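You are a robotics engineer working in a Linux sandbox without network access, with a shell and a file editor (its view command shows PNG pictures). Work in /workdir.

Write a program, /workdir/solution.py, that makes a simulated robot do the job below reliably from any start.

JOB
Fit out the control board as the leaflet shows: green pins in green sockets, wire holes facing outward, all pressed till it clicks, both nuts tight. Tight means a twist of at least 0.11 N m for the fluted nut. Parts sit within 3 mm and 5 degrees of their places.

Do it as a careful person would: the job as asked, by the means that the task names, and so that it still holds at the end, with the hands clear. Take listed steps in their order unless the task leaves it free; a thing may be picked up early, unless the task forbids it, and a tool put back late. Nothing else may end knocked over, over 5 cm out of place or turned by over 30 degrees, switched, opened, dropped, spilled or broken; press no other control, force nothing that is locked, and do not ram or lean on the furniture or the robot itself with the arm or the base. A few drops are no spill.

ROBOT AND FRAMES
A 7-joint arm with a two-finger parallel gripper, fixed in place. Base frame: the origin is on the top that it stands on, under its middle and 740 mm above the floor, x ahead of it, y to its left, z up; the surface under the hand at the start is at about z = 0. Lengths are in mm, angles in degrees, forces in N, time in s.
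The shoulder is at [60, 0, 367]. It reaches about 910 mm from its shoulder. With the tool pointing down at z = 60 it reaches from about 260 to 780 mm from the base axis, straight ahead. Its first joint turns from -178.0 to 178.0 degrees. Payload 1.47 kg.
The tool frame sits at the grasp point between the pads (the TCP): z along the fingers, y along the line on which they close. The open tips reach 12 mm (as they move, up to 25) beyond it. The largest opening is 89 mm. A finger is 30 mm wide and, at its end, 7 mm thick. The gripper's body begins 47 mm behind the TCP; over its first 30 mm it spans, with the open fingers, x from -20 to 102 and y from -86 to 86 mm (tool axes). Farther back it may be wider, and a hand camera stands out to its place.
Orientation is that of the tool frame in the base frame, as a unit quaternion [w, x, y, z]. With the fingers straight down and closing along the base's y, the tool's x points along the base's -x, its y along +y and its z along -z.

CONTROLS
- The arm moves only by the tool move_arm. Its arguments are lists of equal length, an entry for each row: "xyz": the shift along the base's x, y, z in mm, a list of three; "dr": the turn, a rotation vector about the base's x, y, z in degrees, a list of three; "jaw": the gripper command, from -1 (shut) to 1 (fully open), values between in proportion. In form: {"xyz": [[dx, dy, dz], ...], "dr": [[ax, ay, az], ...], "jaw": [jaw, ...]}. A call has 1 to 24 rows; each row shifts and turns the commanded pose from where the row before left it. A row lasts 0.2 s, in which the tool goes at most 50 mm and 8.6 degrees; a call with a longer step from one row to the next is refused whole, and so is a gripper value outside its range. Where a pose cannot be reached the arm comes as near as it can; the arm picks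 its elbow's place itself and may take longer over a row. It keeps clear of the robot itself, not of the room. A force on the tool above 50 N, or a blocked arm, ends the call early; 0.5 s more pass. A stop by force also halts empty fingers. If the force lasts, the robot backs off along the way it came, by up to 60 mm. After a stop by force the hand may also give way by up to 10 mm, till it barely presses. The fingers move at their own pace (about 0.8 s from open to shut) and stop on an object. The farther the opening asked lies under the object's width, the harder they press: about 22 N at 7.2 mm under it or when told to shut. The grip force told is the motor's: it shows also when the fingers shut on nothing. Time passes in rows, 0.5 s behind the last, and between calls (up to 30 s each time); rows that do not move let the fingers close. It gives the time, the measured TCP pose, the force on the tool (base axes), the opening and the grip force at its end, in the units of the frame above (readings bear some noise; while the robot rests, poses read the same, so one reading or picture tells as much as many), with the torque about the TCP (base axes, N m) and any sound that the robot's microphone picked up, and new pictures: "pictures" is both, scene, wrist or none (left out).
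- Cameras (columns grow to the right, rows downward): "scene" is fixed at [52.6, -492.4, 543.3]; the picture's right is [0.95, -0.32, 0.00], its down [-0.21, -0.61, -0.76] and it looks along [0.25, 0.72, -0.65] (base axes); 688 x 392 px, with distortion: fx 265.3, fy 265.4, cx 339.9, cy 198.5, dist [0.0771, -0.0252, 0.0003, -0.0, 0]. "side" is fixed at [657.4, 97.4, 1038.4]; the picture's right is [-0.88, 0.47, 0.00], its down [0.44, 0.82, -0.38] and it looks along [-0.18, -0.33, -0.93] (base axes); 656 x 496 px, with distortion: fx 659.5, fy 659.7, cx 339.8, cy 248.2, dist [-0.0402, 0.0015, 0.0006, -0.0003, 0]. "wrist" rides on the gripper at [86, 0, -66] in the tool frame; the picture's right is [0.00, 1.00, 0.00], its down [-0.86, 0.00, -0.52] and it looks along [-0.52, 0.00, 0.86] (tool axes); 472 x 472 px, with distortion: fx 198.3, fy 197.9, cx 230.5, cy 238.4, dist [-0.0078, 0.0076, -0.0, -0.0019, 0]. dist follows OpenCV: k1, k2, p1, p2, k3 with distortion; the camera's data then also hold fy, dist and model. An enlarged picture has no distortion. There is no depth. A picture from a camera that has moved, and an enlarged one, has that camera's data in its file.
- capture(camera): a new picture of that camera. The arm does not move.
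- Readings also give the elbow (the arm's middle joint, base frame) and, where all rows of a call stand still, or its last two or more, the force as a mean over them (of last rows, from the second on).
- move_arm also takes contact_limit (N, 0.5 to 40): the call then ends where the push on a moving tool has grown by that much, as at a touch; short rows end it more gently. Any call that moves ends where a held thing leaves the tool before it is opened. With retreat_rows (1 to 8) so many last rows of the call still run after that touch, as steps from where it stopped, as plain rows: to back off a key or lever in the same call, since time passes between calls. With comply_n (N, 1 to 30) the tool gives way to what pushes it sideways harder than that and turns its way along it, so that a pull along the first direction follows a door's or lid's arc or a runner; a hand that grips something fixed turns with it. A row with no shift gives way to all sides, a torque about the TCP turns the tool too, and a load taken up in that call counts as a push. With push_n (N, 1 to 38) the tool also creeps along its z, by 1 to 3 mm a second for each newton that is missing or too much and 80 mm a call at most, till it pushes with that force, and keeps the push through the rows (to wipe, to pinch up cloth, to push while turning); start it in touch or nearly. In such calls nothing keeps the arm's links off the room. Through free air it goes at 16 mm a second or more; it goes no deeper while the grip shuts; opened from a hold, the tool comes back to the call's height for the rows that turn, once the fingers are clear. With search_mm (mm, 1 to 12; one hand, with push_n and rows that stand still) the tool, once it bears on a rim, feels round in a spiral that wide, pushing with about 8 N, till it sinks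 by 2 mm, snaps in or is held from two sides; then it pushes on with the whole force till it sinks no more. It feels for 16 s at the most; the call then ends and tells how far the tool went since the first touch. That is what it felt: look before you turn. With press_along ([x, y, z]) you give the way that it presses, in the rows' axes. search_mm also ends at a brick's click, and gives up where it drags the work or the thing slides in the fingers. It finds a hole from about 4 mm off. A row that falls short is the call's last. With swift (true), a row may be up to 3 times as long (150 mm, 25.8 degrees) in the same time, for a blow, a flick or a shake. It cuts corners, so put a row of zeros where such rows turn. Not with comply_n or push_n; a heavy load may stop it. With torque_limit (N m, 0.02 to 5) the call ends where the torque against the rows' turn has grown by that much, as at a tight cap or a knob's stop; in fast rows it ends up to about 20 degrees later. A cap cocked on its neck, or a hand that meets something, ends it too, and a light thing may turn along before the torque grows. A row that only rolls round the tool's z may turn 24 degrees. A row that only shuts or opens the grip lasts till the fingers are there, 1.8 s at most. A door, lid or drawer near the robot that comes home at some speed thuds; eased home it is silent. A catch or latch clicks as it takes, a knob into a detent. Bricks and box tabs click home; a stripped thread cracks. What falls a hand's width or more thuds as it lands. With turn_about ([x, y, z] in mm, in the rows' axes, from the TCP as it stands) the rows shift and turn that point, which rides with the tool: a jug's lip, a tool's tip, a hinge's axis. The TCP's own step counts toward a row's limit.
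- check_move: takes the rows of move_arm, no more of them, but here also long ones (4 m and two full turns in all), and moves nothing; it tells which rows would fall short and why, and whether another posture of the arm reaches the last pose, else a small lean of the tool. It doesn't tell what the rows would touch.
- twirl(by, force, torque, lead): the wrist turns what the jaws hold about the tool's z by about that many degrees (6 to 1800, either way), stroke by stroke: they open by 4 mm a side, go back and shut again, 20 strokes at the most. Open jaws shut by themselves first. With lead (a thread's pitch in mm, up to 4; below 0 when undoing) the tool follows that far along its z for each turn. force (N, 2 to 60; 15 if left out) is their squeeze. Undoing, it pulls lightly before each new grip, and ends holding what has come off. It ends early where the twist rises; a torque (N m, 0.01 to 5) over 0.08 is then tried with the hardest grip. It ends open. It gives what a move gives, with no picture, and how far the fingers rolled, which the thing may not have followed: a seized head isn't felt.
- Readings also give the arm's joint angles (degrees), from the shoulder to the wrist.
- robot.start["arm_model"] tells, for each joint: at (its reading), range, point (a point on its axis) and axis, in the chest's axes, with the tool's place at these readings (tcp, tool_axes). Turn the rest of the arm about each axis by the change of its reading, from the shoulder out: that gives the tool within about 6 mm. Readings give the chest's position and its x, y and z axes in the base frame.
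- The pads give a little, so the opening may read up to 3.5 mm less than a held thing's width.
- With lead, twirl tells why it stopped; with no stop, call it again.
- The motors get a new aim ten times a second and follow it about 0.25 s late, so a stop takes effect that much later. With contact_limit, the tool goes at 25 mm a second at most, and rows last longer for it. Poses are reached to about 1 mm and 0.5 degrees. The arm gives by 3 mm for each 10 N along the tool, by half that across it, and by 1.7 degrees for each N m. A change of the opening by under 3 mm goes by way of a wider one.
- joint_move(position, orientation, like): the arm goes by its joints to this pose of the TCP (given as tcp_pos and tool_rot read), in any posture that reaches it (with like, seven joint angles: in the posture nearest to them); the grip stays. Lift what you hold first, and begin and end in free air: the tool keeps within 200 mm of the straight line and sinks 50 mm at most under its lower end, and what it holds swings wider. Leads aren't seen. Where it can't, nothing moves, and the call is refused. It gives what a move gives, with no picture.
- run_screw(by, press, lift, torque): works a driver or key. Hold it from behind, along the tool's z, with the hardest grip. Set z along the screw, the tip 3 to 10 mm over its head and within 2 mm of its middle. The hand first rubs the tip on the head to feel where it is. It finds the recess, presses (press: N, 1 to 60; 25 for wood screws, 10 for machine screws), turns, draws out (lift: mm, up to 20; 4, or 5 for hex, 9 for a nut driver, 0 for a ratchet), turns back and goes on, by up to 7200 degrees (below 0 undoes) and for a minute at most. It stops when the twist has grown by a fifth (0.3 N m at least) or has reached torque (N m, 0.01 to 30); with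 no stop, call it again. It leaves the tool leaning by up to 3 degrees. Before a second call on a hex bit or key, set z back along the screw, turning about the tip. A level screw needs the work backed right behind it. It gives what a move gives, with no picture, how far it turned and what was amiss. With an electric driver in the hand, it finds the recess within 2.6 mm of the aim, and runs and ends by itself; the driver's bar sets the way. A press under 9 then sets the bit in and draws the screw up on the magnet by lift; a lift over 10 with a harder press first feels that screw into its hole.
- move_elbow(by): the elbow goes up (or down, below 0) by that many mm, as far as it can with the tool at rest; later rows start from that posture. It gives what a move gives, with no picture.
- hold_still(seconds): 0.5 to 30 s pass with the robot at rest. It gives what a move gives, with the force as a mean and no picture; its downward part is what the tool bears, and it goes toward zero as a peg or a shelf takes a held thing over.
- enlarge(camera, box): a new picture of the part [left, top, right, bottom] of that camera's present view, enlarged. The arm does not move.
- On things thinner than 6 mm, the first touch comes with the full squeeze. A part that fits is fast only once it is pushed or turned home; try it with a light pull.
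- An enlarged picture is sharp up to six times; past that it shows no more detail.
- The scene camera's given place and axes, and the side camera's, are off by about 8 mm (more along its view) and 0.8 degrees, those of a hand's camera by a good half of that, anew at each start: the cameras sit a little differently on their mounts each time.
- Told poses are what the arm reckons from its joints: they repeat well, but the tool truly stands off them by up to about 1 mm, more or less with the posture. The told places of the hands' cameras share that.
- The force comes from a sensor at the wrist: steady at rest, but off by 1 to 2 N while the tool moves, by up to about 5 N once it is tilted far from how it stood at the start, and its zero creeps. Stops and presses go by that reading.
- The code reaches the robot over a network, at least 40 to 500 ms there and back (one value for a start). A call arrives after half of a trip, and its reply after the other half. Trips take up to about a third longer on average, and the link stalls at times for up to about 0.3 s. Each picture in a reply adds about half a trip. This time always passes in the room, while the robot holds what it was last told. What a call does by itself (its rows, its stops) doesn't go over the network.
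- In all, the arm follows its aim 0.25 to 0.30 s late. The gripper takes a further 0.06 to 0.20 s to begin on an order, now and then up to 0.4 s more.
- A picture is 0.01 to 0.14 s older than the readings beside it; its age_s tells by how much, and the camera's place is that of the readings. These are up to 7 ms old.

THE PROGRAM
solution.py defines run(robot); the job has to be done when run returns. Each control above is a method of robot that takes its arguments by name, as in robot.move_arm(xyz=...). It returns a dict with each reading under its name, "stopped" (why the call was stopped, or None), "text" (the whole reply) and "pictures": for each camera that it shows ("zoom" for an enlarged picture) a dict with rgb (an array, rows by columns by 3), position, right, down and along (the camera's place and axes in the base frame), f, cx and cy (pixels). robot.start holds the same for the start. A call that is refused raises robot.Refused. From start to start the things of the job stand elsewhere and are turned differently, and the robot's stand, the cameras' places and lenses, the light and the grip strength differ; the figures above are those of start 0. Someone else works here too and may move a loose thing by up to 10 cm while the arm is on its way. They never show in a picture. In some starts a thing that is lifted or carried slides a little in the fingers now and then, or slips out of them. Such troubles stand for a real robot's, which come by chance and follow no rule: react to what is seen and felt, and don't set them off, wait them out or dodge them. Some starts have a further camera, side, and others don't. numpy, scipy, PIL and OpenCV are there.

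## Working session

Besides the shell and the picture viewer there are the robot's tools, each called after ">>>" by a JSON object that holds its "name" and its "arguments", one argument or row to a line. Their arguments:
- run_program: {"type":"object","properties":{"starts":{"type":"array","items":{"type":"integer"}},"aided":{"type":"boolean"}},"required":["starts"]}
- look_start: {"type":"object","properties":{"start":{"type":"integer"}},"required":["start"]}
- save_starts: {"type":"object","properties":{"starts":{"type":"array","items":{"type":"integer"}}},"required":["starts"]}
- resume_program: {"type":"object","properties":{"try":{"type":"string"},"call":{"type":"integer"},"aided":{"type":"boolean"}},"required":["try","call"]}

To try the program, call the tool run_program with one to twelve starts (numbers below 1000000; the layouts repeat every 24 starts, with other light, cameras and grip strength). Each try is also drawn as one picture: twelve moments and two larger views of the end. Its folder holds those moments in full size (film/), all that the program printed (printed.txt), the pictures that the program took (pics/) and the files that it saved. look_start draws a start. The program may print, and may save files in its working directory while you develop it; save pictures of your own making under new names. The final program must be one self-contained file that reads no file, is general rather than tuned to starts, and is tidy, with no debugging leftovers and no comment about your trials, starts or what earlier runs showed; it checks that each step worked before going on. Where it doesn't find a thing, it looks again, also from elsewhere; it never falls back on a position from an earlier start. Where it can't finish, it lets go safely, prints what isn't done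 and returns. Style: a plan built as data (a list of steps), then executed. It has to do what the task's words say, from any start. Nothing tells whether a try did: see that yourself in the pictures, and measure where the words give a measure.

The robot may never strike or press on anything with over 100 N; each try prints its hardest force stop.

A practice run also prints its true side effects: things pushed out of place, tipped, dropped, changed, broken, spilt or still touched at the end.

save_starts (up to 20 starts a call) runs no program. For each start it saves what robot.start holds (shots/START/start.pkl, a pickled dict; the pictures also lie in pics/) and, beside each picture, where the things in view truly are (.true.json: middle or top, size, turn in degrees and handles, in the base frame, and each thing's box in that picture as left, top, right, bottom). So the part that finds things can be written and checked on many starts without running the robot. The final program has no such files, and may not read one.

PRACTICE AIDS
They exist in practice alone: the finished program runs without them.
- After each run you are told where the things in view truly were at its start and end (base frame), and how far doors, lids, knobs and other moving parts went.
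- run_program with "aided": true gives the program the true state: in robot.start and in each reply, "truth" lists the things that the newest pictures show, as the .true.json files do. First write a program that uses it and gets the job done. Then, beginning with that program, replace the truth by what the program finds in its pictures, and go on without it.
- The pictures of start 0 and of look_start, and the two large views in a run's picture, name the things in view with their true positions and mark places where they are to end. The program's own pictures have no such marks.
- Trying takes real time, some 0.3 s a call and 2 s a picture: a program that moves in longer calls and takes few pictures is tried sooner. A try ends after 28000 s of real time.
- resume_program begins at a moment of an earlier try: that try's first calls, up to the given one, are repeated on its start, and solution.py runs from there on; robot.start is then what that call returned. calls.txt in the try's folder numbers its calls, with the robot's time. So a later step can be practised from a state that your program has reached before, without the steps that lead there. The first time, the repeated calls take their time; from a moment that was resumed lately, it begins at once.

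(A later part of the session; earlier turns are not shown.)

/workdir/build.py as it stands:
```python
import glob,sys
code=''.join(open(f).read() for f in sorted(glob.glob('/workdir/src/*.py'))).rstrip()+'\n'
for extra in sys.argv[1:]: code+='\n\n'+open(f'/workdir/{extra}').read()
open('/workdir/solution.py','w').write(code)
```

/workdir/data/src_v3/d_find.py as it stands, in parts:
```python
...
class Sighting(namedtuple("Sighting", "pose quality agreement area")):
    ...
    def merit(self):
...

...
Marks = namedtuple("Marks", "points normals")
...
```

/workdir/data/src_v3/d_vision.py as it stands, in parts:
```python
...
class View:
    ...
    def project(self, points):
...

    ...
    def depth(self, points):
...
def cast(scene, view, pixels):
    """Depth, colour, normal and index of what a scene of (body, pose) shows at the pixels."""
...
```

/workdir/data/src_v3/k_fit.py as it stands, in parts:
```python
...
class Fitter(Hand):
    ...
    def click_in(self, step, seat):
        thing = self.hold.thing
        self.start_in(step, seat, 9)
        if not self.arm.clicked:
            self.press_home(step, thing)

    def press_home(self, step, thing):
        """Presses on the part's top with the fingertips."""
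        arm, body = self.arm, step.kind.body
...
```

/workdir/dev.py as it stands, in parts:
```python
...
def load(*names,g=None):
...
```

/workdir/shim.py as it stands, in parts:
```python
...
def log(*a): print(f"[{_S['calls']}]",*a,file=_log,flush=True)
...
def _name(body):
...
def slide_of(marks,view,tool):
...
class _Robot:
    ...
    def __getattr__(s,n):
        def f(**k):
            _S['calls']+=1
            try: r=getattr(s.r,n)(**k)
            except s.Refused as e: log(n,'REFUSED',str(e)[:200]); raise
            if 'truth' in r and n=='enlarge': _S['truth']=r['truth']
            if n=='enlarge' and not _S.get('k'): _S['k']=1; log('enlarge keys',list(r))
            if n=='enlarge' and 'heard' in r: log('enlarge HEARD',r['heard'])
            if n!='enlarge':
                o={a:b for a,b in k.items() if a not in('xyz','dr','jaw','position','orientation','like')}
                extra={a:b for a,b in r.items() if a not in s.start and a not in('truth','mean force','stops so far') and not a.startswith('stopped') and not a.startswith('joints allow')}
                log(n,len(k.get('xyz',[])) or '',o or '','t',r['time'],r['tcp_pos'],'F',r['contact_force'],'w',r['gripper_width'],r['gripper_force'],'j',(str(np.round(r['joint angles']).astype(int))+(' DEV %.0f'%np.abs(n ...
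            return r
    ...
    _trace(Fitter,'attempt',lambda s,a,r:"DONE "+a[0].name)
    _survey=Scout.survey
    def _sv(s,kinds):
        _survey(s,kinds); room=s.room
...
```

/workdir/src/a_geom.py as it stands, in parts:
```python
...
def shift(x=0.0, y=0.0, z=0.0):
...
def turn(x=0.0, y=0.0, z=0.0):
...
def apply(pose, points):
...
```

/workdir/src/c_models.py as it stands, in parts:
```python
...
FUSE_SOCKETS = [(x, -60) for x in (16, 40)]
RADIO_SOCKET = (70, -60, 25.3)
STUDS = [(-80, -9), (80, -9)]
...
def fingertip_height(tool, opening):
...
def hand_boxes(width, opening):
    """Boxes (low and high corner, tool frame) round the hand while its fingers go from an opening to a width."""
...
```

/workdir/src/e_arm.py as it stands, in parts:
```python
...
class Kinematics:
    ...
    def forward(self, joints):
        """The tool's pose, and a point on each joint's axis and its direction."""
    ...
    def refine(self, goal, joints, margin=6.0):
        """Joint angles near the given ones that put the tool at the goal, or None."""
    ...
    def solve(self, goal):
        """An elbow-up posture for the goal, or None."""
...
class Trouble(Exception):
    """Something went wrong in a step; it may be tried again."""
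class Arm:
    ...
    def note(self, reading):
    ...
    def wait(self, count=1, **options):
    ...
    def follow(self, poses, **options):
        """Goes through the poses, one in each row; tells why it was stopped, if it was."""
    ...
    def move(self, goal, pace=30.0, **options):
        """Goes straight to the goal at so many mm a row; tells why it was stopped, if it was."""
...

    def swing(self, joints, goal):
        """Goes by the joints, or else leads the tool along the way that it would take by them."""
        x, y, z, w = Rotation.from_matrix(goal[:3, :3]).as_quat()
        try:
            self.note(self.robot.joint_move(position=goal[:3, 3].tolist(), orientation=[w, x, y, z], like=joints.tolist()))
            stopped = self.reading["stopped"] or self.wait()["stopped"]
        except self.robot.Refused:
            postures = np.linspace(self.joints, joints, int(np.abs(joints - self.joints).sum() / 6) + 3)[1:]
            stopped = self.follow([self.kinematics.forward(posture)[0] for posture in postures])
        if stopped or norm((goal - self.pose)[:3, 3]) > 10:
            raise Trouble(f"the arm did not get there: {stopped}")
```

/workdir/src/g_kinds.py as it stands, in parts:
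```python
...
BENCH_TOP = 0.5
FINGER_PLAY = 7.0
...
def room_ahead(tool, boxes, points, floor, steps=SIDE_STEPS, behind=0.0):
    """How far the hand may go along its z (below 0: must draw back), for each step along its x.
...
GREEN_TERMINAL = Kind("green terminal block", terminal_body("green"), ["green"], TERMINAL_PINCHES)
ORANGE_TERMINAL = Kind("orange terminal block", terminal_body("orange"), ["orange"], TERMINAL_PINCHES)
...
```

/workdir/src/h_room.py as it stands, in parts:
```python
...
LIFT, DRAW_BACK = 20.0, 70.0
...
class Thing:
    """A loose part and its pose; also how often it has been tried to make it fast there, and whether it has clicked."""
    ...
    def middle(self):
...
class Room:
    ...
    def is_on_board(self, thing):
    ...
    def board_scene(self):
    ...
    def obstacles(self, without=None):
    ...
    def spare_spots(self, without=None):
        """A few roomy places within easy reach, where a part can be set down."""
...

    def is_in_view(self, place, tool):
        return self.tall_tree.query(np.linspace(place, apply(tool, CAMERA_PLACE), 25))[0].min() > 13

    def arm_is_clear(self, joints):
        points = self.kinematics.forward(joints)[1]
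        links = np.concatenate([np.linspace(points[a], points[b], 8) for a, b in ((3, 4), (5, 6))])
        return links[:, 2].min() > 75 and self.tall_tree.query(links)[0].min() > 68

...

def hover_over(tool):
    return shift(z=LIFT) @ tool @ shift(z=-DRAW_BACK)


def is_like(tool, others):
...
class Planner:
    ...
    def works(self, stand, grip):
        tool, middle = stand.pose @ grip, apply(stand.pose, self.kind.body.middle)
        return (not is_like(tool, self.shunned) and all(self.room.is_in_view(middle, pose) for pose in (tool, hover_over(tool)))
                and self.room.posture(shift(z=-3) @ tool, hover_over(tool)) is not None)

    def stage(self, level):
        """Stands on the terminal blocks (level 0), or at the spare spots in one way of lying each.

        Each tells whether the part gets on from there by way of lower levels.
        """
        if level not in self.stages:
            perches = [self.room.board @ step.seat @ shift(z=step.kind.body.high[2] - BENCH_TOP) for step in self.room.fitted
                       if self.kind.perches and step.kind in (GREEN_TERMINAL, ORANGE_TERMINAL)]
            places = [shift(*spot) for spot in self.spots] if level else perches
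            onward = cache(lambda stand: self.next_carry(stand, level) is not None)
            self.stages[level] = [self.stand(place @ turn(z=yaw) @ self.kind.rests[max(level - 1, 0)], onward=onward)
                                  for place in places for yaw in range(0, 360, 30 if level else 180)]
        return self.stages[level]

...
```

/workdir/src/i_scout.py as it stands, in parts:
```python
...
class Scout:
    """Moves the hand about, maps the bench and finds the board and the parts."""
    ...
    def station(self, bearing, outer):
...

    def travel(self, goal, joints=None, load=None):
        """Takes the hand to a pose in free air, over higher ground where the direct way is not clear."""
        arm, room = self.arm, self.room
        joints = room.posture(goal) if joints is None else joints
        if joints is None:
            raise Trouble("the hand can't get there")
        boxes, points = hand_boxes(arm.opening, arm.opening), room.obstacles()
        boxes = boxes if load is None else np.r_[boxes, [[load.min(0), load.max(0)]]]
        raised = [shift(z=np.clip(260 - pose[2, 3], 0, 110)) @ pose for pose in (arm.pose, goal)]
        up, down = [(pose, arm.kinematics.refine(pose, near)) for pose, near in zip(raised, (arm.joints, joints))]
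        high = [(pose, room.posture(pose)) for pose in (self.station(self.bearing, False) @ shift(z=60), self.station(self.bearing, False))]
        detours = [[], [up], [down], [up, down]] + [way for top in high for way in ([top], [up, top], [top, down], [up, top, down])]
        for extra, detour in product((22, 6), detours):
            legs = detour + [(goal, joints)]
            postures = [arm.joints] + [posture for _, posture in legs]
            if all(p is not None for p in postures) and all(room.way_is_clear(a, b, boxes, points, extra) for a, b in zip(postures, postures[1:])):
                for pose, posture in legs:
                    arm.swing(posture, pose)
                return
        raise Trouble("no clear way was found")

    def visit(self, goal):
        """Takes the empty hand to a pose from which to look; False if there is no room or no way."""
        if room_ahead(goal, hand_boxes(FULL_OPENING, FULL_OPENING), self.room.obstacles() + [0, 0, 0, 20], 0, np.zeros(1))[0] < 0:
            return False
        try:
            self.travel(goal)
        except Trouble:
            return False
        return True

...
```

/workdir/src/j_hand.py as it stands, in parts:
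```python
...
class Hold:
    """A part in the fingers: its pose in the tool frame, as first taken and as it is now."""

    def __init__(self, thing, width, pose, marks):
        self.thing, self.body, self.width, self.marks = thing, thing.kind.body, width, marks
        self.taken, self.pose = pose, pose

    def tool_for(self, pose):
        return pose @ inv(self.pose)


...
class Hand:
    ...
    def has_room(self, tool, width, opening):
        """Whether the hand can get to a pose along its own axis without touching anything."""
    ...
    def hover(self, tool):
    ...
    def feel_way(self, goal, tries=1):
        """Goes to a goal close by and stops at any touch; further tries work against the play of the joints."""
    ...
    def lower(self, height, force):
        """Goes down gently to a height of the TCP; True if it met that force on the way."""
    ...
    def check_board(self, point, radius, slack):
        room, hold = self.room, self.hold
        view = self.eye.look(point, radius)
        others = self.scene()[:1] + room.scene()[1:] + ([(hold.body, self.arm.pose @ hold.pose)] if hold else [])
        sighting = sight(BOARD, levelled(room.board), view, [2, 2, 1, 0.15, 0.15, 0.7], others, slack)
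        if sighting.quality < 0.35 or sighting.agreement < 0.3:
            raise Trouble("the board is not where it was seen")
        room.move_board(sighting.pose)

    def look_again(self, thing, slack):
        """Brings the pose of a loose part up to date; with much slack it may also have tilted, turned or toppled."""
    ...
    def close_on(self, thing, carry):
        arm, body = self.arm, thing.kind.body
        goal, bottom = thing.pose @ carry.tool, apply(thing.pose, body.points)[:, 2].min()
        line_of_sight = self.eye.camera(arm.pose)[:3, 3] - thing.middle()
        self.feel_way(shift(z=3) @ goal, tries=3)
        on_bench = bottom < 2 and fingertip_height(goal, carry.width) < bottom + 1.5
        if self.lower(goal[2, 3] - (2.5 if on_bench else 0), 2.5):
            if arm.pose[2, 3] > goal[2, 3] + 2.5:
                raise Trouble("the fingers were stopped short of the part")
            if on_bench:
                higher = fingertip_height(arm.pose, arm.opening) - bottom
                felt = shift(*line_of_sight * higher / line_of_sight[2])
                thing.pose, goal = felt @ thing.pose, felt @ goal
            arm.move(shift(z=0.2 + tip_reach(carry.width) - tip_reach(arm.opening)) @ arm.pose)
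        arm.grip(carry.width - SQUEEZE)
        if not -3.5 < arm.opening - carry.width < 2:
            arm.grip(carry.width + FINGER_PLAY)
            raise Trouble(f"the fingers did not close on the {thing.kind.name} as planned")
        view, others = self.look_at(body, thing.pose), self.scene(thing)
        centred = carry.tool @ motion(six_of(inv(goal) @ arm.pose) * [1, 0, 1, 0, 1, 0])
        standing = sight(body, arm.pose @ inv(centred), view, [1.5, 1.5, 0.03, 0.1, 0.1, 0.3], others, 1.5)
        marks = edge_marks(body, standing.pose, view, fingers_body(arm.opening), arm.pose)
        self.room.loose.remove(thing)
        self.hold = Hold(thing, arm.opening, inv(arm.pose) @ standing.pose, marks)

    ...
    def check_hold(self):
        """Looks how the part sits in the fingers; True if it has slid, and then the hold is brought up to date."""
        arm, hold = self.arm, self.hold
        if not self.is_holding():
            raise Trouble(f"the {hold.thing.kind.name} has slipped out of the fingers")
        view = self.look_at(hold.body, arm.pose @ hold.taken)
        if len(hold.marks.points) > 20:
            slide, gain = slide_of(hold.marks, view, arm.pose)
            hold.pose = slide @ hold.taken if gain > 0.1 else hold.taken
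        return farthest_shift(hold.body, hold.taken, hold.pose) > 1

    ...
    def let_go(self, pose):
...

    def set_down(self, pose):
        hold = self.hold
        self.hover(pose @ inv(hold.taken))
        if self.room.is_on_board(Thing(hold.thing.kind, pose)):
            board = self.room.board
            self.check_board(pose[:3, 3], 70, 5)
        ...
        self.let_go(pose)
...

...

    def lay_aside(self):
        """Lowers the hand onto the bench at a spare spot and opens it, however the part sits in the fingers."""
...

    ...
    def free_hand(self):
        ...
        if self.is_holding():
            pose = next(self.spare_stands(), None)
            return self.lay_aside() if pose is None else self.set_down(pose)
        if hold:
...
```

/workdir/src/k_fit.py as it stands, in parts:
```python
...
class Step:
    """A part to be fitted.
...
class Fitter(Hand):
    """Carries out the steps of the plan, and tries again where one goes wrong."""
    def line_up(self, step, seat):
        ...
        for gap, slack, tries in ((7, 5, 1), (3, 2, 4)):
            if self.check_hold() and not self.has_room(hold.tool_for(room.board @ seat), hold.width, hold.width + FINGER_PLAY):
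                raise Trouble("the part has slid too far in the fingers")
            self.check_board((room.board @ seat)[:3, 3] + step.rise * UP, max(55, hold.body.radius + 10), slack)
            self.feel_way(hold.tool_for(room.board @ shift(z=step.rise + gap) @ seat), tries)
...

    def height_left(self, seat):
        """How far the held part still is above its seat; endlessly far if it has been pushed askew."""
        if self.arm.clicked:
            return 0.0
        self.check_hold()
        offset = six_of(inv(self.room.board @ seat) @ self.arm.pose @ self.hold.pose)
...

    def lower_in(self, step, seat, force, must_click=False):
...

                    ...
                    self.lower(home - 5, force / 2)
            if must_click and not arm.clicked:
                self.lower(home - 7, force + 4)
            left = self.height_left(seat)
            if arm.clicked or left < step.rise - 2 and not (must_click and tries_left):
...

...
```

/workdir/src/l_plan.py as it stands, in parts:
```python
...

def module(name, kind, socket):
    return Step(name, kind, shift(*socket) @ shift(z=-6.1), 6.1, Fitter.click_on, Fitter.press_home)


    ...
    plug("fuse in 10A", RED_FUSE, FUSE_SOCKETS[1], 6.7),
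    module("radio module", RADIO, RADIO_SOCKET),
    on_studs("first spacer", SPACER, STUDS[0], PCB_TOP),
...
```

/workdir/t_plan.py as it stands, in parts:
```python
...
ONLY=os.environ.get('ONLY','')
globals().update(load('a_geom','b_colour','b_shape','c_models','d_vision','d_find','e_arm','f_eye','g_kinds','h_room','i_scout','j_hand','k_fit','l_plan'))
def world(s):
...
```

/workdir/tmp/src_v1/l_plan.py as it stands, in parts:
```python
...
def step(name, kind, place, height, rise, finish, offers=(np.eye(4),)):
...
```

View /workdir/runs/021_start6/film.png

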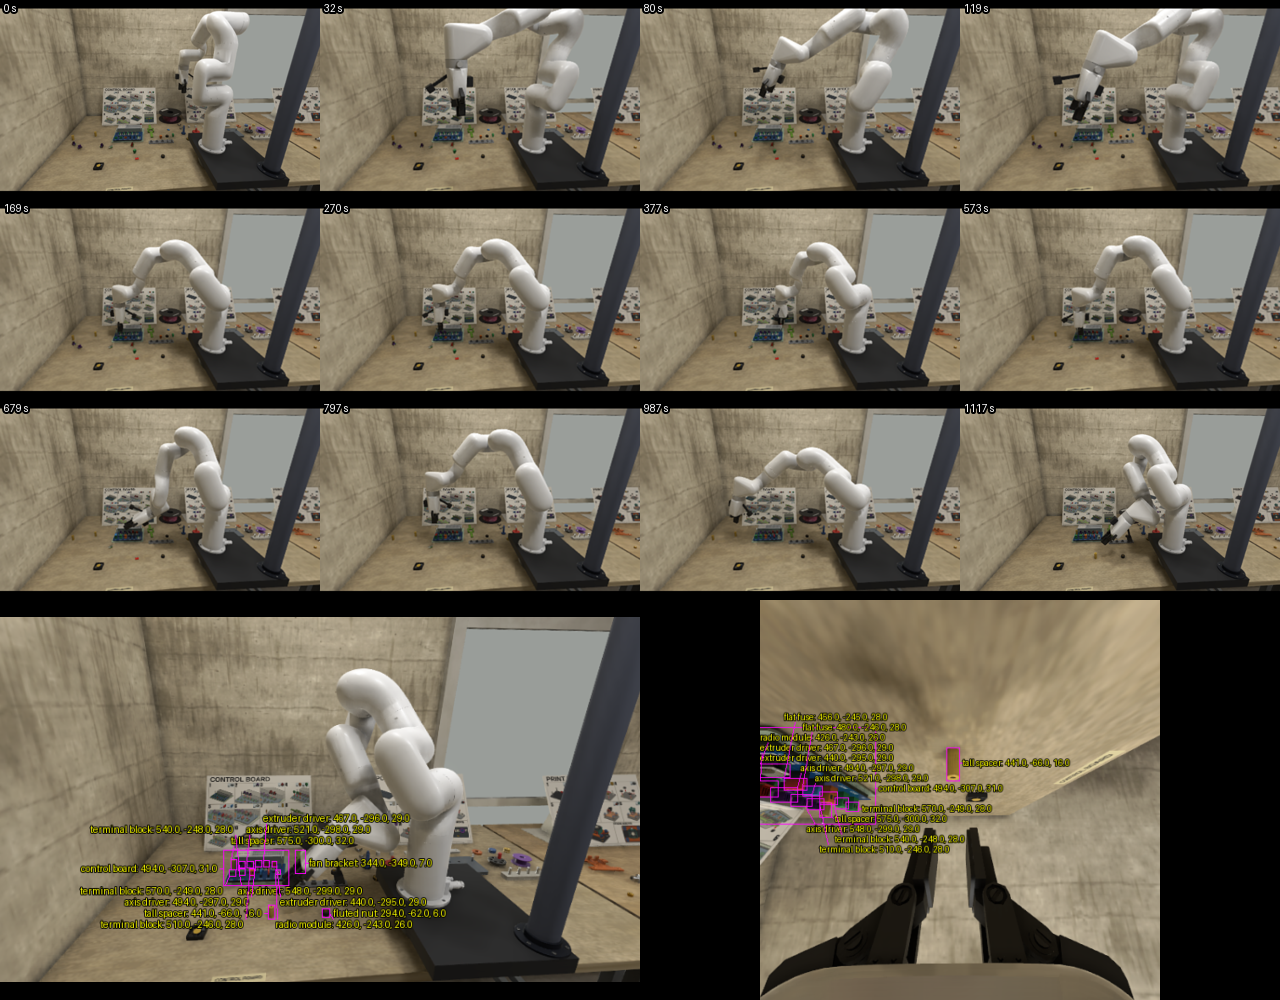

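```bash
cd /workdir && W=170 python3 lg.py 021_start7 850 870 | grep -v "slide \["; echo; W=170 python3 lg.py 021_start7 360 375 b| grep -v "slide \["; echo;  W=170 python3 lg.py 021_start7 226 250 b| grep -v "slide \[";  echo; W=170 python3 lg.py 021_start5 440 462 b| grep -v "slide \["
```

```text
[850] sight BOARD d [ 0.15 -0.13 0.71] [-0.06 -0.01 0.07] q 0.80 a 0.74
[852] -- line_up home 81.6 8s
[853] m 12 c3 t 1397.3 [351.5 -265.0 85.7] F [0.1 0.5 -0.3] w 20.8 19.8 j stopped in row 7: TOUCH 
[854] m 20 {'push_n': 4 'turn_about': [1.8771136860708566 1.02704225964942 -0.0]} t 1401.2 [354.1 -261.6 85.3] F [0.4 0.8 2.4] w 20.8 19.5 j {'out of reach approached as 
[855] m 1 t 1402.2 [354.0 -261.7 83.9] F [0.7 0.2 -0.2] w 27.5 0.0 j 
[856] m 6 c8 t 1404.0 [354.0 -261.5 108.9] F [0.8 0.4 -0.5] w 28.1 0.1 j 
[857] m 4 t 1405.3 [353.3 -261.8 173.8] F [0.6 0.2 -0.2] w 27.5 0.0 j 
[858] m 1 t 1406.7 [353.3 -261.8 173.7] F [0.6 0.5 -0.5] w 30.8 0.0 j 
[858] !! attempt TROUBLE no clear way was found
[859] J t 1411.6 [440.0 -283.9 256.9] F [0.5 0.4 -0.3] w 30.8 0.1 j [-23 -1 -11 134 -16 37 53] 
[860] m 1 t 1412.4 [440.2 -284.0 256.6] F [0.5 0.6 -0.4] w 30.8 0.1 j 
[861] m 1 t 1414.0 [440.1 -284.0 256.5] F [0.6 0.4 -0.5] w 88.8 0.0 j 
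[862] sight BOARD d [-0.98 0.33 -0.14] [-0.08 0.1 0.29] q 0.77 a 0.70
[862] -- recover 5s
[863] J t 1416.2 [347.7 -260.6 189.9] F [0.8 0.3 -0.3] w 88.8 0.0 j [-40 -8 -2 158 0 16 0] 
[864] m 1 t 1417.0 [348.1 -260.8 190.1] F [0.7 0.2 -0.3] w 88.8 0.0 j 
[865] m 1 t 1417.7 [348.0 -260.7 190.1] F [0.8 0.3 -0.2] w 88.8 0.0 j 
[867] sight BOARD d [ 0.36 0.46 -0.03] [-0. 0.02 0.05] q 0.72 a 0.70
[868] sight NUT d [-0.05 -0.06 0. ] [-0. -0. -2.94] q 0.77 a 0.59
[868] search NUT 1 at [ 352.67 -263.84 65.62] yaw 45 tilt 0 q 0.78 a 0.59 0.3s
[868] sight NUT d [ 0.23 -0.22 0.97] [-0.23 -0.18 -0.26] q 0.79 a 0.58
[868] -- look_again TRUE tall spacer d [ 1.36 -0.19 -33.52] yaw -35.0 tilt 0 1s
[868] -- standing_in True 4s
[869] m 1 t 1420.1 [348.0 -260.7 190.0] F [0.7 0.0 -0.2] w 30.0 0.0 j 
[870] J t 1421.3 [353.0 -263.7 175.2] F [0.3 0.2 -0.5] w 30.0 0.1 j [-40 1 -2 144 0 35 2] 

[364] -- check_hold TRUE terminal block d [ 1.37 0.17 -0.91] yaw -180.0 tilt 1 1s
[365] sight BOARD d [-0.93 -0.22 0.26] [-0.03 0.04 -0.07] q 0.69 a 0.66
[367] -- check_hold TRUE terminal block d [ 2.06 0.26 -0.1 ] yaw 180.0 tilt 0 1s
[368] sight BOARD d [0.26 0.36 0.26] [-0.06 -0.01 0.1 ] q 0.70 a 0.25
[368] !! line_up TROUBLE the board is not where it was seen
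[368] !! attempt TROUBLE the board is not where it was seen
[372] -- check_hold TRUE terminal block d [0.96 0.48 0.05] yaw 26.0 tilt 1 1s
[375] m 16 c2.5 t 508.5 [375.1 -128.5 30.0] F [-0.1 -0.1 0.4] w 15.7 15.8 j stopped in row 15: TOUCH 

[227] sight BOARD d [-0.63 -0.16 0.43] [-0.02 0.09 -0.01] q 0.80 a 0.86
[228] sight AXIS_DRIVER d [ 0.14 -0.03 0.6 ] [-0.02 0.76 -0.08] q 0.75 a 0.76
[228] -- height_seen 0.6 flip q 0.75/0.68 a 0.76/0.28 TRUE axis driver d [ 1.99 0.27 -0.38] yaw -180.0 tilt 0 2s
[228] -- attempt DONE driver in Y 30s
[228] -- standing_in False 0s
[228] !! choose TROUBLE no axis driver was found that can be taken
[228] !! attempt TROUBLE no axis driver was found that can be taken
[232] sight BOARD d [-0.19 0.25 0.03] [-0.03 0.05 -0.04] q 0.76 a 0.76
[237] search AXIS_DRIVER 6 at [ 747.2 -443.55 11.5 ] yaw 107 tilt 0 q 0.71 a 0.68 1.0s
[237] -- seek axis driver 4s
[237] -- recover 7s
[237] -- standing_in False 0s
[237] -- choose driver in Z: at [ 747.2 -443.55 11.5 ] lean 45/45 w 13.9 area 70 STAGE 0s
[241] sight AXIS_DRIVER d [ 0.97 -0.99 0. ] [0. 0. 0.8] q 0.81 a 0.72
[241] search AXIS_DRIVER 1 at [ 748.14 -444.14 11.67] yaw 107 tilt 0 q 0.85 a 0.73 0.5s
[241] sight AXIS_DRIVER d [-0.09 0.53 0.22] [ 0.16 0.46 -0.81] q 0.84 a 0.72
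[241] -- look_again flip q 0.81/0.77 a 0.72/0.41 yaw 108 TRUE axis driver d [ 0.84 1.55 -0.5 ] yaw 107.0 tilt 0 2s
[243] sight AXIS_DRIVER d [ 0.78 -0.69 0. ] [-0. 0. -1.13] q 0.76 a 0.77
[243] -- look_again flip q 0.76/0.70 a 0.77/0.50 yaw 107 TRUE axis driver d [ 0.06 2.24 -0.5 ] yaw 107.0 tilt 0 1s
[247] sight AXIS_DRIVER d [ 0.14 -1.19 0.01] [0. 0.03 0.04] q 0.68 a 0.84
[247] -- close_on vs plan [-0.55 -0.21 1.76 -0.01 -0.22 -0.05] marks 758 z 0.5 TRUE axis driver d [-0.02 3.44 -0.51] yaw 107.0 tilt 0 3s
[250] J REFUSED it found no way there; nothing moved

[444] sight BOARD d [0.01 0.62 1.16] [-0.01 0.05 0.01] q 0.79 a 0.72
[447] m 24 c14 t 657.2 [475.4 -199.3 63.9] F [-1.2 0.3 1.9] w 0.0 22.1 j stopped in row 22: TOUCH {'heard': 'snap'} 
[450] sight BOARD d [0.23 0.04 1.03] [-0. 0.04 0.01] q 0.78 a 0.75
[451] sight ORANGE_TERMINAL d [0.06 0.03 0.46] [-0.06 -0.11 0.4 ] q 0.87 a 0.92
[451] -- height_seen 0.5 flip q 0.87/0.64 a 0.92/0.68 TRUE terminal block d [-0.09 1.04 -1.21] yaw 180.0 tilt 0 2s
[451] -- attempt DONE terminal block in HOT 38s
[451] -- standing_in False 0s
[451] -- choose fuse in 15A: at [239.71 -57.42 2.99] lean 0/0 w 18.8 area 36 STAGE 0s
[451] !! attempt TROUBLE the place is out of reach
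[455] sight BOARD d [-0.67 -0.11 1.23] [-0.04 0.06 -0.04] q 0.81 a 0.69
[455] -- recover 3s
[455] -- standing_in False 0s
[455] -- choose fuse in 15A: at [239.71 -57.42 2.99] lean 15/15 w 19 area 17 STAGE 0s
[459] sight BLUE_FUSE d [-0.04 0.55 0. ] [ 0. -0. 0.8] q 0.77 a 0.84
[459] search BLUE_FUSE 1 at [239.66 -56.86 3.05] yaw -125 tilt 90 q 0.77 a 0.84 0.2s
[459] sight BLUE_FUSE d [-0.11 -0.01 0.42] [0.17 0.23 0.07] q 0.77 a 0.84
[459] -- look_again TRUE flat fuse d [-0.67 -0.14 0.01] yaw 100.0 tilt 90 1s
[461] sight BLUE_FUSE d [ 0.35 -0.2 0. ] [-0. -0. 0.06] q 0.83 a 0.66
[461] -- look_again TRUE flat fuse d [-1.03 0.06 0.01] yaw 100.0 tilt 90 1s
```

```bash
cd /workdir && grep -h "^\[854\]" runs/021_start7/log.txt | cut -c1-700; W=170 python3 lg.py 021_start7 841 848 | grep " J \| m "; grep -h "out of reach" runs/02[01]_start*/log.txt | cut -c1-30,100-400 | grep -v "meet the robot" | head; grep -h DEV runs/021_start*/log.txt | cut -c1-170 | head -20
```

```text
[854] move_arm 20 {'push_n': 4, 'turn_about': [1.8771136860708566, 1.02704225964942, -0.0]} t 1401.2 [354.1, -261.6, 85.3] F [0.4, 0.8, 2.4] w 20.8 19.5 j   {'out of reach, approached as far as the arm can': 'row 17 (row 17: joint 7 at its end (1 is at the shoulder); short by 0.0 mm and 7.0 degrees)'} 
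[841] m 24 t 1370.5 [304.5 -151.4 92.6] F [0.7 0.4 -0.2] w 20.8 19.3 j 
[842] m 24 t 1375.8 [341.2 -230.5 99.6] F [0.4 0.6 -0.3] w 20.8 19.5 j 
[843] m 24 t 1381.2 [342.2 -275.0 126.1] F [0.6 0.6 0.0] w 20.8 19.6 j 
[844] m 24 t 1386.6 [348.8 -266.9 166.6] F [0.5 0.6 -0.5] w 20.8 19.6 j 
[845] m 3 t 1387.8 [351.0 -264.5 170.8] F [0.6 0.4 -0.5] w 20.8 19.2 j 
[848] m 17 c4 t 1392.6 [352.7 -262.5 94.2] F [0.4 0.5 -0.6] w 20.8 19.4 j 
[795] move_arm 8 {'contact_limj  stopped in row 4: TOUCH {'out of reach, approached as far as the arm can': 'row 4 (row 4: joint 7 at its end (1 is at the shoulder); short by 0.0 mm and 6.0 degrees)'} 
[451] !! attempt TROUBLE the p
[854] move_arm 20 {'push_n': 42 [354.1, -261.6, 85.3] F [0.4, 0.8, 2.4] w 20.8 19.5 j   {'out of reach, approached as far as the arm can': 'row 17 (row 17: joint 7 at its end (1 is at the shoulder); short by 0.0 mm and 7.0 degrees)'} 
```

```bash
cd /workdir && grep -h "^\[\(46[5-9]\|47[0-4]\|52[0-8]\)\] \(move\|joint\)" runs/021_start8/log.txt | cut -c1-150; ls runs/021_start8/ | grep "v052\|v053\|v047\|v049[01]"; python3 mont.py tmp/m.png 3 1 runs/021_start8/v0472_BLUE_FUSE.jpg runs/021_start8/v0491_slide.jpg runs/021_start8/v0523_slide.jpg runs/021_start8/v0530_s_BLUE_FUSE.jpg runs/021_start8/v0536_BOARD.jpg runs/021_start8/v0466_BLUE_FUSE.jpg
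```

```text
[465] move_arm 12 {'contact_limit': 4} t 583.2 [490.7, -235.3, 68.5] F [-0.5, 0.7, 0.0] w 26.1 0.0 j    
[467] move_arm 7 {'contact_limit': 4} t 585.4 [514.6, -239.4, 57.4] F [-0.3, 0.6, 0.1] w 26.1 0.1 j    
[468] move_arm 2 {'contact_limit': 4} t 586.4 [515.2, -239.9, 57.4] F [-0.4, 0.5, 0.2] w 26.1 0.0 j    
[469] move_arm 2 {'contact_limit': 4} t 587.4 [515.3, -241.5, 57.1] F [-0.3, 0.5, 0.1] w 26.1 0.0 j    
[470] move_arm 5 {'contact_limit': 2.5} t 589.0 [516.0, -242.0, 54.9] F [-0.3, 0.6, 0.0] w 26.1 0.1 j    
[471] move_arm 1  t 590.7 [515.9, -241.5, 54.9] F [-0.3, 0.9, 0.2] w 18.9 28.0 j    
[473] move_arm 6 {'contact_limit': 8} t 592.7 [515.9, -241.5, 75.3] F [-0.3, 0.7, -0.1] w 18.9 27.6 j    
[474] move_arm 6  t 594.5 [455.9, -236.7, 109.2] F [-0.4, 0.8, 0.0] w 18.9 27.4 j    
[520] move_arm 24  t 672.5 [460.8, -211.4, 100.6] F [-0.2, 0.7, 0.3] w 18.9 28.4 j    
[521] move_arm 16  t 676.3 [455.2, -233.5, 110.0] F [-0.5, 0.8, 0.0] w 18.9 27.6 j    
[524] move_arm 15 {'contact_limit': 4} t 680.7 [515.4, -240.3, 74.9] F [-0.4, 0.7, 0.0] w 18.9 28.0 j    
[525] move_arm 4 {'contact_limit': 4} t 682.1 [516.9, -241.6, 62.9] F [-0.4, 2.3, 0.3] w 18.9 27.9 j    
[526] move_arm 15 {'contact_limit': 2.5} t 683.4 [516.5, -241.7, 61.7] F [-0.2, 2.0, -0.9] w 18.9 27.8 j  stopped in row 4: TOUCH  
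[527] move_arm 1  t 684.4 [516.6, -243.2, 61.6] F [-0.5, 0.7, 0.0] w 26.1 0.1 j    
[528] move_arm 7 {'contact_limit': 8} t 686.4 [495.3, -240.0, 74.5] F [-0.4, 0.6, -0.1] w 26.1 0.0 j    
v0472_BLUE_FUSE.jpg
v0491_slide.jpg
v0522_BOARD.jpg
v0523_slide.jpg
v0530_BLUE_FUSE.jpg
v0530_s_BLUE_FUSE.jpg
v0536_BOARD.jpg
```

View /workdir/tmp/m.png

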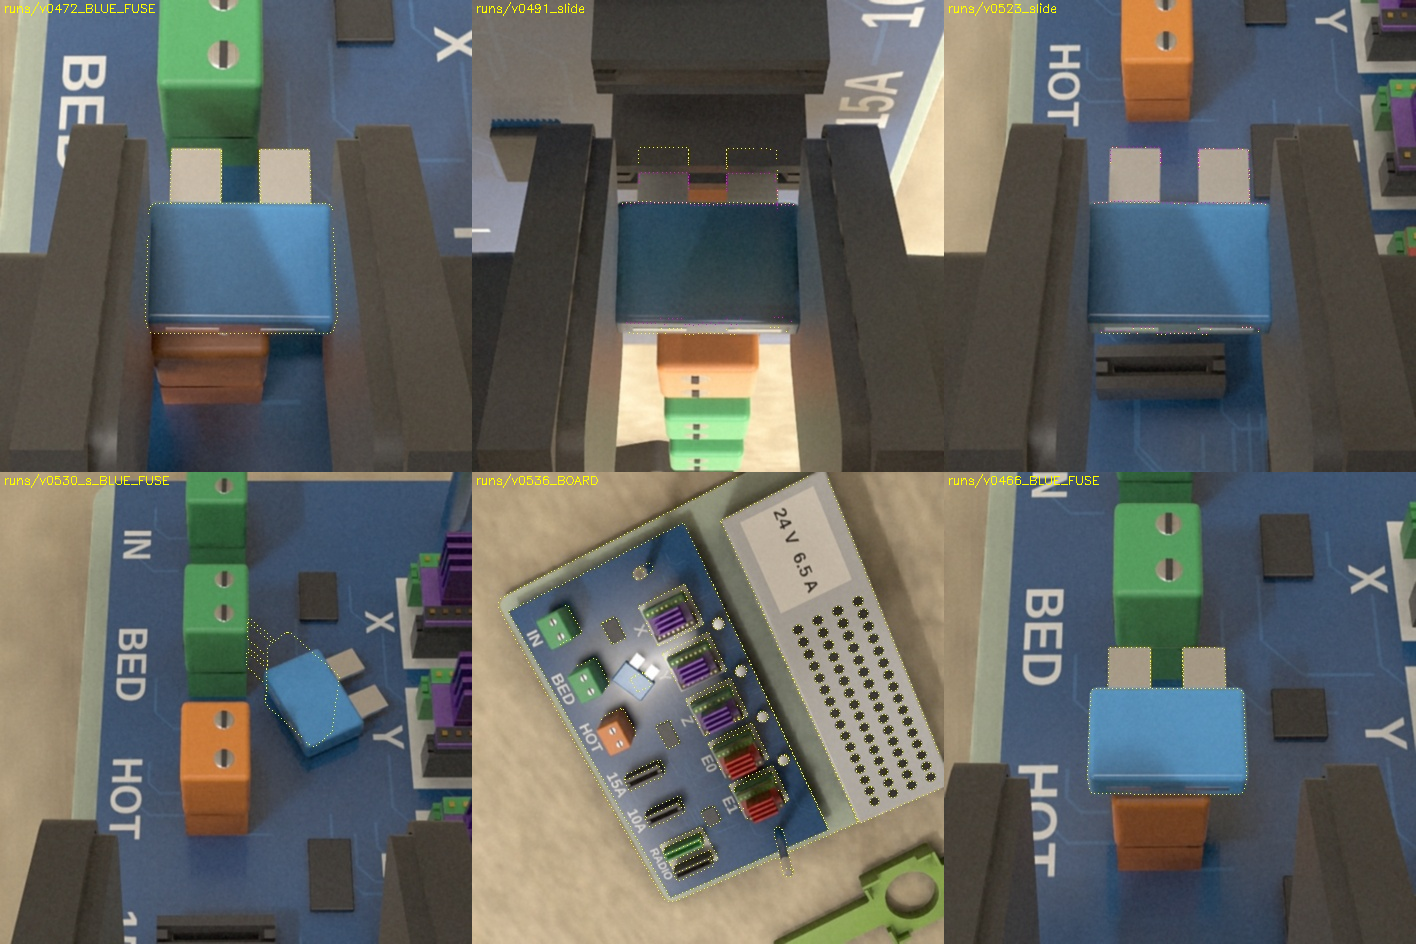

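```bash
cd /workdir && cat > ed.py <<'EOF'
def sub(f,a,b,n=1):
    f=f if '/' in f or f.endswith('.py') else __import__('glob').glob(f'/workdir/src/{f}*.py')[0]
    s=open(f).read(); assert s.count(a)>=1,(f,a); open(f,'w').write(s.replace(a,b) if n==0 else s.replace(a,b,n))
def cut(f,a,b,new):
    f=f if '/' in f or f.endswith('.py') else __import__('glob').glob(f'/workdir/src/{f}*.py')[0]
    s=open(f).read(); i=s.index(a); j=s.index(b,i+1) if b else len(s); open(f,'w').write(s[:i]+new+s[j:])
EOF
python3 - <<'EOF'
from ed import *
# arm: split refused joint moves
cut('e_arm','    def swing(self','','''    def swing(self, joints, goal, splits=2):
        """Goes by the joints, in shorter legs if need be, or else leads the tool along the way that it would take by them."""
        x, y, z, w = Rotation.from_matrix(goal[:3, :3]).as_quat()
        try:
            self.note(self.robot.joint_move(position=goal[:3, 3].tolist(), orientation=[w, x, y, z], like=joints.tolist()))
            stopped = self.reading["stopped"] or self.wait()["stopped"]
        except self.robot.Refused:
            if splits:
                midway = (self.joints + joints) / 2
                self.swing(midway, self.kinematics.forward(midway)[0], splits - 1)
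                return self.swing(joints, goal, splits - 1)
            postures = np.linspace(self.joints, joints, int(np.abs(joints - self.joints).sum() / 6) + 3)[1:]
            stopped = self.follow([self.kinematics.forward(posture)[0] for posture in postures])
        if stopped or norm((goal - self.pose)[:3, 3]) > 10:
            raise Trouble(f"the arm did not get there: {stopped}")


''')
# room: clearance as a number
cut('h_room','    def arm_is_clear','def hover_over','''    def clearance(self, joints):
        """By how many mm the arm's links keep farther off the bench, tall things and its own column than they must."""
        points = self.kinematics.forward(joints)[1]
        links = np.concatenate([np.linspace(points[a], points[b], 8) for a, b in ((3, 4), (5, 6))])
        wrist = points[4] - self.kinematics.foot
        return min(links[:, 2].min() - 75, self.tall_tree.query(links)[0].min() - 68, max(norm(wrist[:2]) - 185, wrist[2] - 450))

    def posture(self, *tools, spare=0.0):
        """Joint angles for the last pose, if the arm reaches all of them in turn and stays clear."""
        joints = None
        for tool in tools:
            joints = self.kinematics.solve(tool) if joints is None else self.kinematics.refine(tool, joints)
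            if joints is None or self.clearance(joints) < spare:
                return None
        return joints

    def way_is_clear(self, start, end, boxes, points, extra):
        """Whether hand and arm stay clear while the joints turn evenly; midway by an extra margin."""
        ends = np.array([self.kinematics.forward(joints)[0][:3, 3] for joints in (start, end)])
        least = min(self.clearance(start), 0) - 2
        for joints in np.linspace(start, end, int(np.abs(end - start).max() / 3) + 3)[1:-1]:
            tool = self.kinematics.forward(joints)[0]
            margin = min(extra, 0.2 * norm(ends - tool[:3, 3], axis=1).min()) - 0.5
            if room_ahead(tool, boxes, points + [0, 0, 0, margin], 15, np.zeros(1))[0] < 0 or self.clearance(joints) < least:
                return False
        return True


''')
sub('h_room','self.room.posture(shift(z=-3) @ tool, hover_over(tool)) is not None','self.room.posture(shift(z=-3) @ tool, hover_over(tool), spare=7) is not None')
sub('h_room','''    def is_in_view(self''','''    def perches(self, kind):
        """The tops of the fitted terminal blocks, if this kind of part is laid on them."""
        return [self.board @ step.seat @ shift(z=step.kind.body.high[2] - BENCH_TOP) for step in self.fitted
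                if kind.perches and step.kind in (GREEN_TERMINAL, ORANGE_TERMINAL)]

    def is_in_view(self''')
cut('h_room','            perches = [self.room.board','            onward = cache','''            places = [shift(*spot) for spot in self.spots] if level else self.room.perches(self.kind)
''')
# scout: rise when no way is clear
cut('i_scout','    def travel(self','    def visit(','''    def way_to(self, goal, joints, load):
        """Poses and postures that lead to a goal, over higher ground where the direct way is not clear; or None."""
        arm, room = self.arm, self.room
        boxes, points = hand_boxes(arm.opening, arm.opening), room.obstacles()
        boxes = boxes if load is None else np.r_[boxes, [[load.min(0), load.max(0)]]]
        raised = [shift(z=np.clip(260 - pose[2, 3], 0, 110)) @ pose for pose in (arm.pose, goal)]
        up, down = [(pose, arm.kinematics.refine(pose, near)) for pose, near in zip(raised, (arm.joints, joints))]
        high = [(pose, room.posture(pose)) for pose in (self.station(self.bearing, False) @ shift(z=60), self.station(self.bearing, False))]
        detours = [[], [up], [down], [up, down]] + [way for top in high for way in ([top], [up, top], [top, down], [up, top, down])]
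        for extra, detour in product((22, 6), detours):
            legs = detour + [(goal, joints)]
            postures = [arm.joints] + [posture for _, posture in legs]
            if all(p is not None for p in postures) and all(room.way_is_clear(a, b, boxes, points, extra) for a, b in zip(postures, postures[1:])):
                return legs
        return None

    def travel(self, goal, joints=None, load=None):
        """Takes the hand to a pose in free air; where it is hemmed in, it first feels its way upward."""
        arm, joints = self.arm, self.room.posture(goal) if joints is None else joints
        if joints is None:
            raise Trouble("the hand can't get there")
        legs = self.way_to(goal, joints, load)
        if legs is None and arm.pose[2, 3] < 250:
            arm.move(shift(z=100) @ arm.pose, pace=5, contact_limit=8)
            legs = self.way_to(goal, joints, load)
        if legs is None:
            raise Trouble("no clear way was found")
        for pose, posture in legs:
            arm.swing(posture, pose)

''')
# hand
sub('j_hand','if sighting.quality < 0.35 or sighting.agreement < 0.3:','if sighting.merit() < 0.47 or sighting.agreement < 0:')
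sub('j_hand','''        line_of_sight = self.eye''','''        for perch in self.room.perches(thing.kind):
            if norm(perch[:3, 3] - thing.middle()) < 8:
                goal = goal @ shift(y=np.clip(apply(inv(goal), perch[:3, 3])[1], -2, 2))
        line_of_sight = self.eye''')
cut('j_hand','        if len(hold.marks.points) > 20:','        return farthest_shift','''        points = apply(arm.pose, hold.marks.points)
        shown = cast(self.room.board_scene(), view, view.project(points))[0] > view.depth(points) + 3
        if shown.sum() > 20:
            slide, gain = slide_of(Marks(hold.marks.points[shown], hold.marks.normals[shown]), view, arm.pose)
            hold.pose = slide @ hold.taken if gain > 0.1 else hold.taken
''')
cut('j_hand','    def set_down(self','    def lay_aside','''    def check_room(self, pose):
        """Makes sure that the part is still held so that it can be brought to a pose."""
        hold = self.hold
        if self.check_hold() and not self.has_room(shift(z=1) @ hold.tool_for(pose), hold.width, hold.width + FINGER_PLAY):
            raise Trouble("the part has slid too far in the fingers")

    def set_down(self, pose):
        hold = self.hold
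        self.hover(hold.tool_for(pose))
        if self.room.is_on_board(Thing(hold.thing.kind, pose)):
            board = self.room.board
            self.check_board(pose[:3, 3], 70, 5)
            pose = self.room.board @ inv(board) @ pose
        self.check_room(pose)
        goal = hold.tool_for(pose)
        self.feel_way(shift(z=LIFT) @ goal)
        self.feel_way(shift(z=6) @ goal, tries=3)
        self.lower(goal[2, 3] - 4, 2.5)
        if self.arm.pose[2, 3] > goal[2, 3] + 4:
            raise Trouble("the hand was stopped before the part was down")
        self.let_go(pose)
        self.look_again(hold.thing, 4)

    def spare_stands(self):
        """Poses in which the held part can be set down: where it lay, on a terminal block or at a spare spot."""
        room, hold, kind = self.room, self.hold, self.hold.thing.kind
        poses = [] if room.is_on_board(hold.thing) else [hold.thing.pose]
        poses += [perch @ turn(z=yaw) @ kind.rests[0] @ alike for perch, alike, yaw in product(room.perches(kind), kind.symmetries, (0, 180))]
        poses += [shift(*spot) @ turn(z=yaw) @ rest @ alike
                  for rest, spot, alike, yaw in product(kind.rests, room.spare_spots(), kind.symmetries, range(0, 360, 45))]
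        for pose in poses:
            tool = hold.tool_for(pose)
            if tool[2, 2] < -0.3 and abs(tool[2, 1]) < 0.3 and fingertip_height(tool, hold.width) > -1.5:
                if not is_like(tool, self.shunned) and self.has_room(shift(z=3) @ tool, hold.width, hold.width + FINGER_PLAY):
                    yield pose

''')
sub('j_hand','''            pose = next(self.spare_stands(), None)
''','''            hold.tries += 1
            pose = next(self.spare_stands(), None) if hold.tries <= 2 else None
''')
sub('j_hand','''    """A part in the fingers: its pose in the tool frame, as first taken and as it is now."""''','''    """A part in the fingers: its pose in the tool frame, as first taken and as it is now; and the tries to put it back."""''')
sub('j_hand','self.taken, self.pose = pose, pose','self.taken, self.pose, self.tries = pose, pose, 0')
sub('k_fit','''            if self.check_hold() and not self.has_room(hold.tool_for(room.board @ seat), hold.width, hold.width + FINGER_PLAY):
                raise Trouble("the part has slid too far in the fingers")
''','''            self.check_room(room.board @ seat)
''')
sub('k_fit','''        if self.arm.clicked:
            return 0.0
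''','''        if not self.arm.clicked:
            self.arm.wait()
        if self.arm.clicked:
            return 0.0
''')
sub('k_fit','''            if must_click and not arm.clicked:
                self.lower(home - 7, force + 4)
''','''            if must_click and not arm.clicked:
                self.lower(home - 7, force + 4)
''')
sub('l_plan','''def module(name, kind, socket):
    return Step(name, kind, shift(*socket) @ shift(z=-6.1), 6.1, Fitter.click_on, Fitter.press_home)''','''def module(name, kind, socket, put=Fitter.click_on):
    return Step(name, kind, shift(*socket) @ shift(z=-6.1), 6.1, put, Fitter.press_home)''')
sub('l_plan','RADIO, RADIO_SOCKET)','RADIO, RADIO_SOCKET, Fitter.plug_in)')
sub('c_models','(70, -60, 25.3)','(70, -60, 25.0)')
sub('shim.py',"            if n=='enlarge' and 'heard' in r: log('enlarge HEARD',r['heard'])","            if n=='enlarge' and any(w in r['text'] for w in ('heard','snap','thud')): log('enlarge HEARD',r['text'][:300])")
sub('shim.py',"    _survey=Scout.survey\n","""    _way=Scout.way_to
    def _wt(s,goal,joints,load):
        r=_way(s,goal,joints,load)
        if r is None:
            log('NO WAY from',s.arm.joints,'to',joints); room=s.room
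            _pk.dump(dict(goal=goal,joints=joints,load=load,at=s.arm.joints,pose=s.arm.pose,opening=s.arm.opening,board=room.board,loose=[(_name(t.kind.body),t.pose) for t in room.loose],fitted=[x.name for x in room.fitted]),open(f'noway{_S["calls"]}.pkl','wb'))
        return r
    Scout.way_to=_wt
    _survey=Scout.survey
""")
EOF
python3 build.py shim.py && python3 -c "import solution"
for s in 5 6 7 8; do cp runs/021_start$s/world.pkl data/w021_$s.pkl; done
(python3 t_plan.py 0 1 2 3 4 5 > tmp/p1.txt 2>&1 &  python3 t_plan.py 6 7 8 9 10 11 > tmp/p2.txt 2>&1; wait); cat tmp/p1.txt tmp/p2.txt | sed 's/[A-Z][A-Z][a-z] 0\/0 w[0-9]* a[0-9]* |//g'
```

```text
0 GRb 30/30 w12 a192 |ORb 15/15 w12 a196 |BLf 0/0 w19 a36P >60/30 w19 a39 |REf 0/0 w19 a36P >60/30 w19 a39 |SPs 30/30 w14 a93 |FAf 30/30 w40 a49 >0/0 w40 a56 
1 AXd 15/15 w9 a110 |BLf 0/0 w19 a36P >60/30 w19 a39 |REf 0/0 w19 a36P >60/30 w19 a39 |RAm 15/15 w25 a32 |FLn 15/15 w21 a49 >0/0 w21 a53 |FAf 0/0 w40 a56 
2 AXd 30/30 w14 a43 |GRb 15/15 w15 a154 |GRb 30/30 w12 a34 |BLf 0/0 w19 a36P >60/30 w19 a39 |REf 60/60 w19 a14P >60/30 w19 a39 |RAm 30/30 w17 a14 >0/0 w25 a32 |SPs 15/15 w14 a86 |FAf 0/0 w40 a56 
3 BLf NONE(286,-142 0s)|REf 0/0 w19 a36P >60/30 w19 a39 |FLn 15/15 w21 a49 >0/0 w21 a53 |FAf 0/0 w40 a56 
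4 ORb 15/15 w12 a196 |BLf 0/0 w19 a36P >60/30 w19 a39 |REf 0/0 w19 a36P >60/30 w19 a39 |RAm 15/15 w17 a60 >0/0 w25 a32 |FAf 0/0 w40 a56 
5 BLf 10/10 w19 a23P >60/30 w19 a39 |REf 0/0 w19 a36P >60/30 w19 a39 |FAf 15/15 w40 a108 
6 AXd 15/15 w14 a76 |AXd 30/30 w9 a98 |BLf 0/0 w19 a36P >60/30 w19 a39 |REf 0/0 w19 a36P >60/30 w19 a39 |SPs 15/15 w14 a86 |SPs 45/45 w14 a97 >0/0 w14 a84 |FLn 15/15 w21 a49 >0/0 w21 a53 |FAf 0/0 w40 a56 
7 AXd 30/30 w14 a74 |AXd 60/60 w14 a18 >0/0 w9 a136 |BLf 0/0 w19 a36P >60/30 w19 a39 |REf 10/10 w19 a23P >60/30 w19 a39 |FLn 30/30 w21 a46 >0/0 w21 a53 |FAf 0/0 w40 a56 
8 GRb 15/15 w12 a153 |BLf 0/0 w19 a36P >60/30 w19 a39 |REf 0/0 w19 a36P >60/30 w19 a39 |SPs 15/15 w14 a86 |SPs 30/30 w14 a93 |FAf 45/45 w40 a68 >0/0 w40 a56 
9 BLf 0/0 w19 a36P >60/30 w19 a39 |REf 0/0 w19 a36P >60/30 w19 a39 |SPs 15/15 w14 a86 |SPs 30/30 w14 a93 |FAf 15/15 w40 a92 
10 AXd 15/15 w14 a75 |EXd 30/30 w14 a74 |BLf 0/0 w19 a36P >60/30 w19 a39 |REf 50/50 w19 a11P >60/30 w19 a39 |FLn 15/15 w21 a49 >0/0 w21 a53 |FAf 0/0 w40 a56 
11 AXd 30/30 w9 a33 |GRb 15/15 w12 a196 |BLf 0/0 w19 a36P >60/30 w19 a43 |REf 10/10 w19 a23P >60/30 w19 a43 |SPs 30/30 w14 a93 |FAf 15/15 w40 a103 
```

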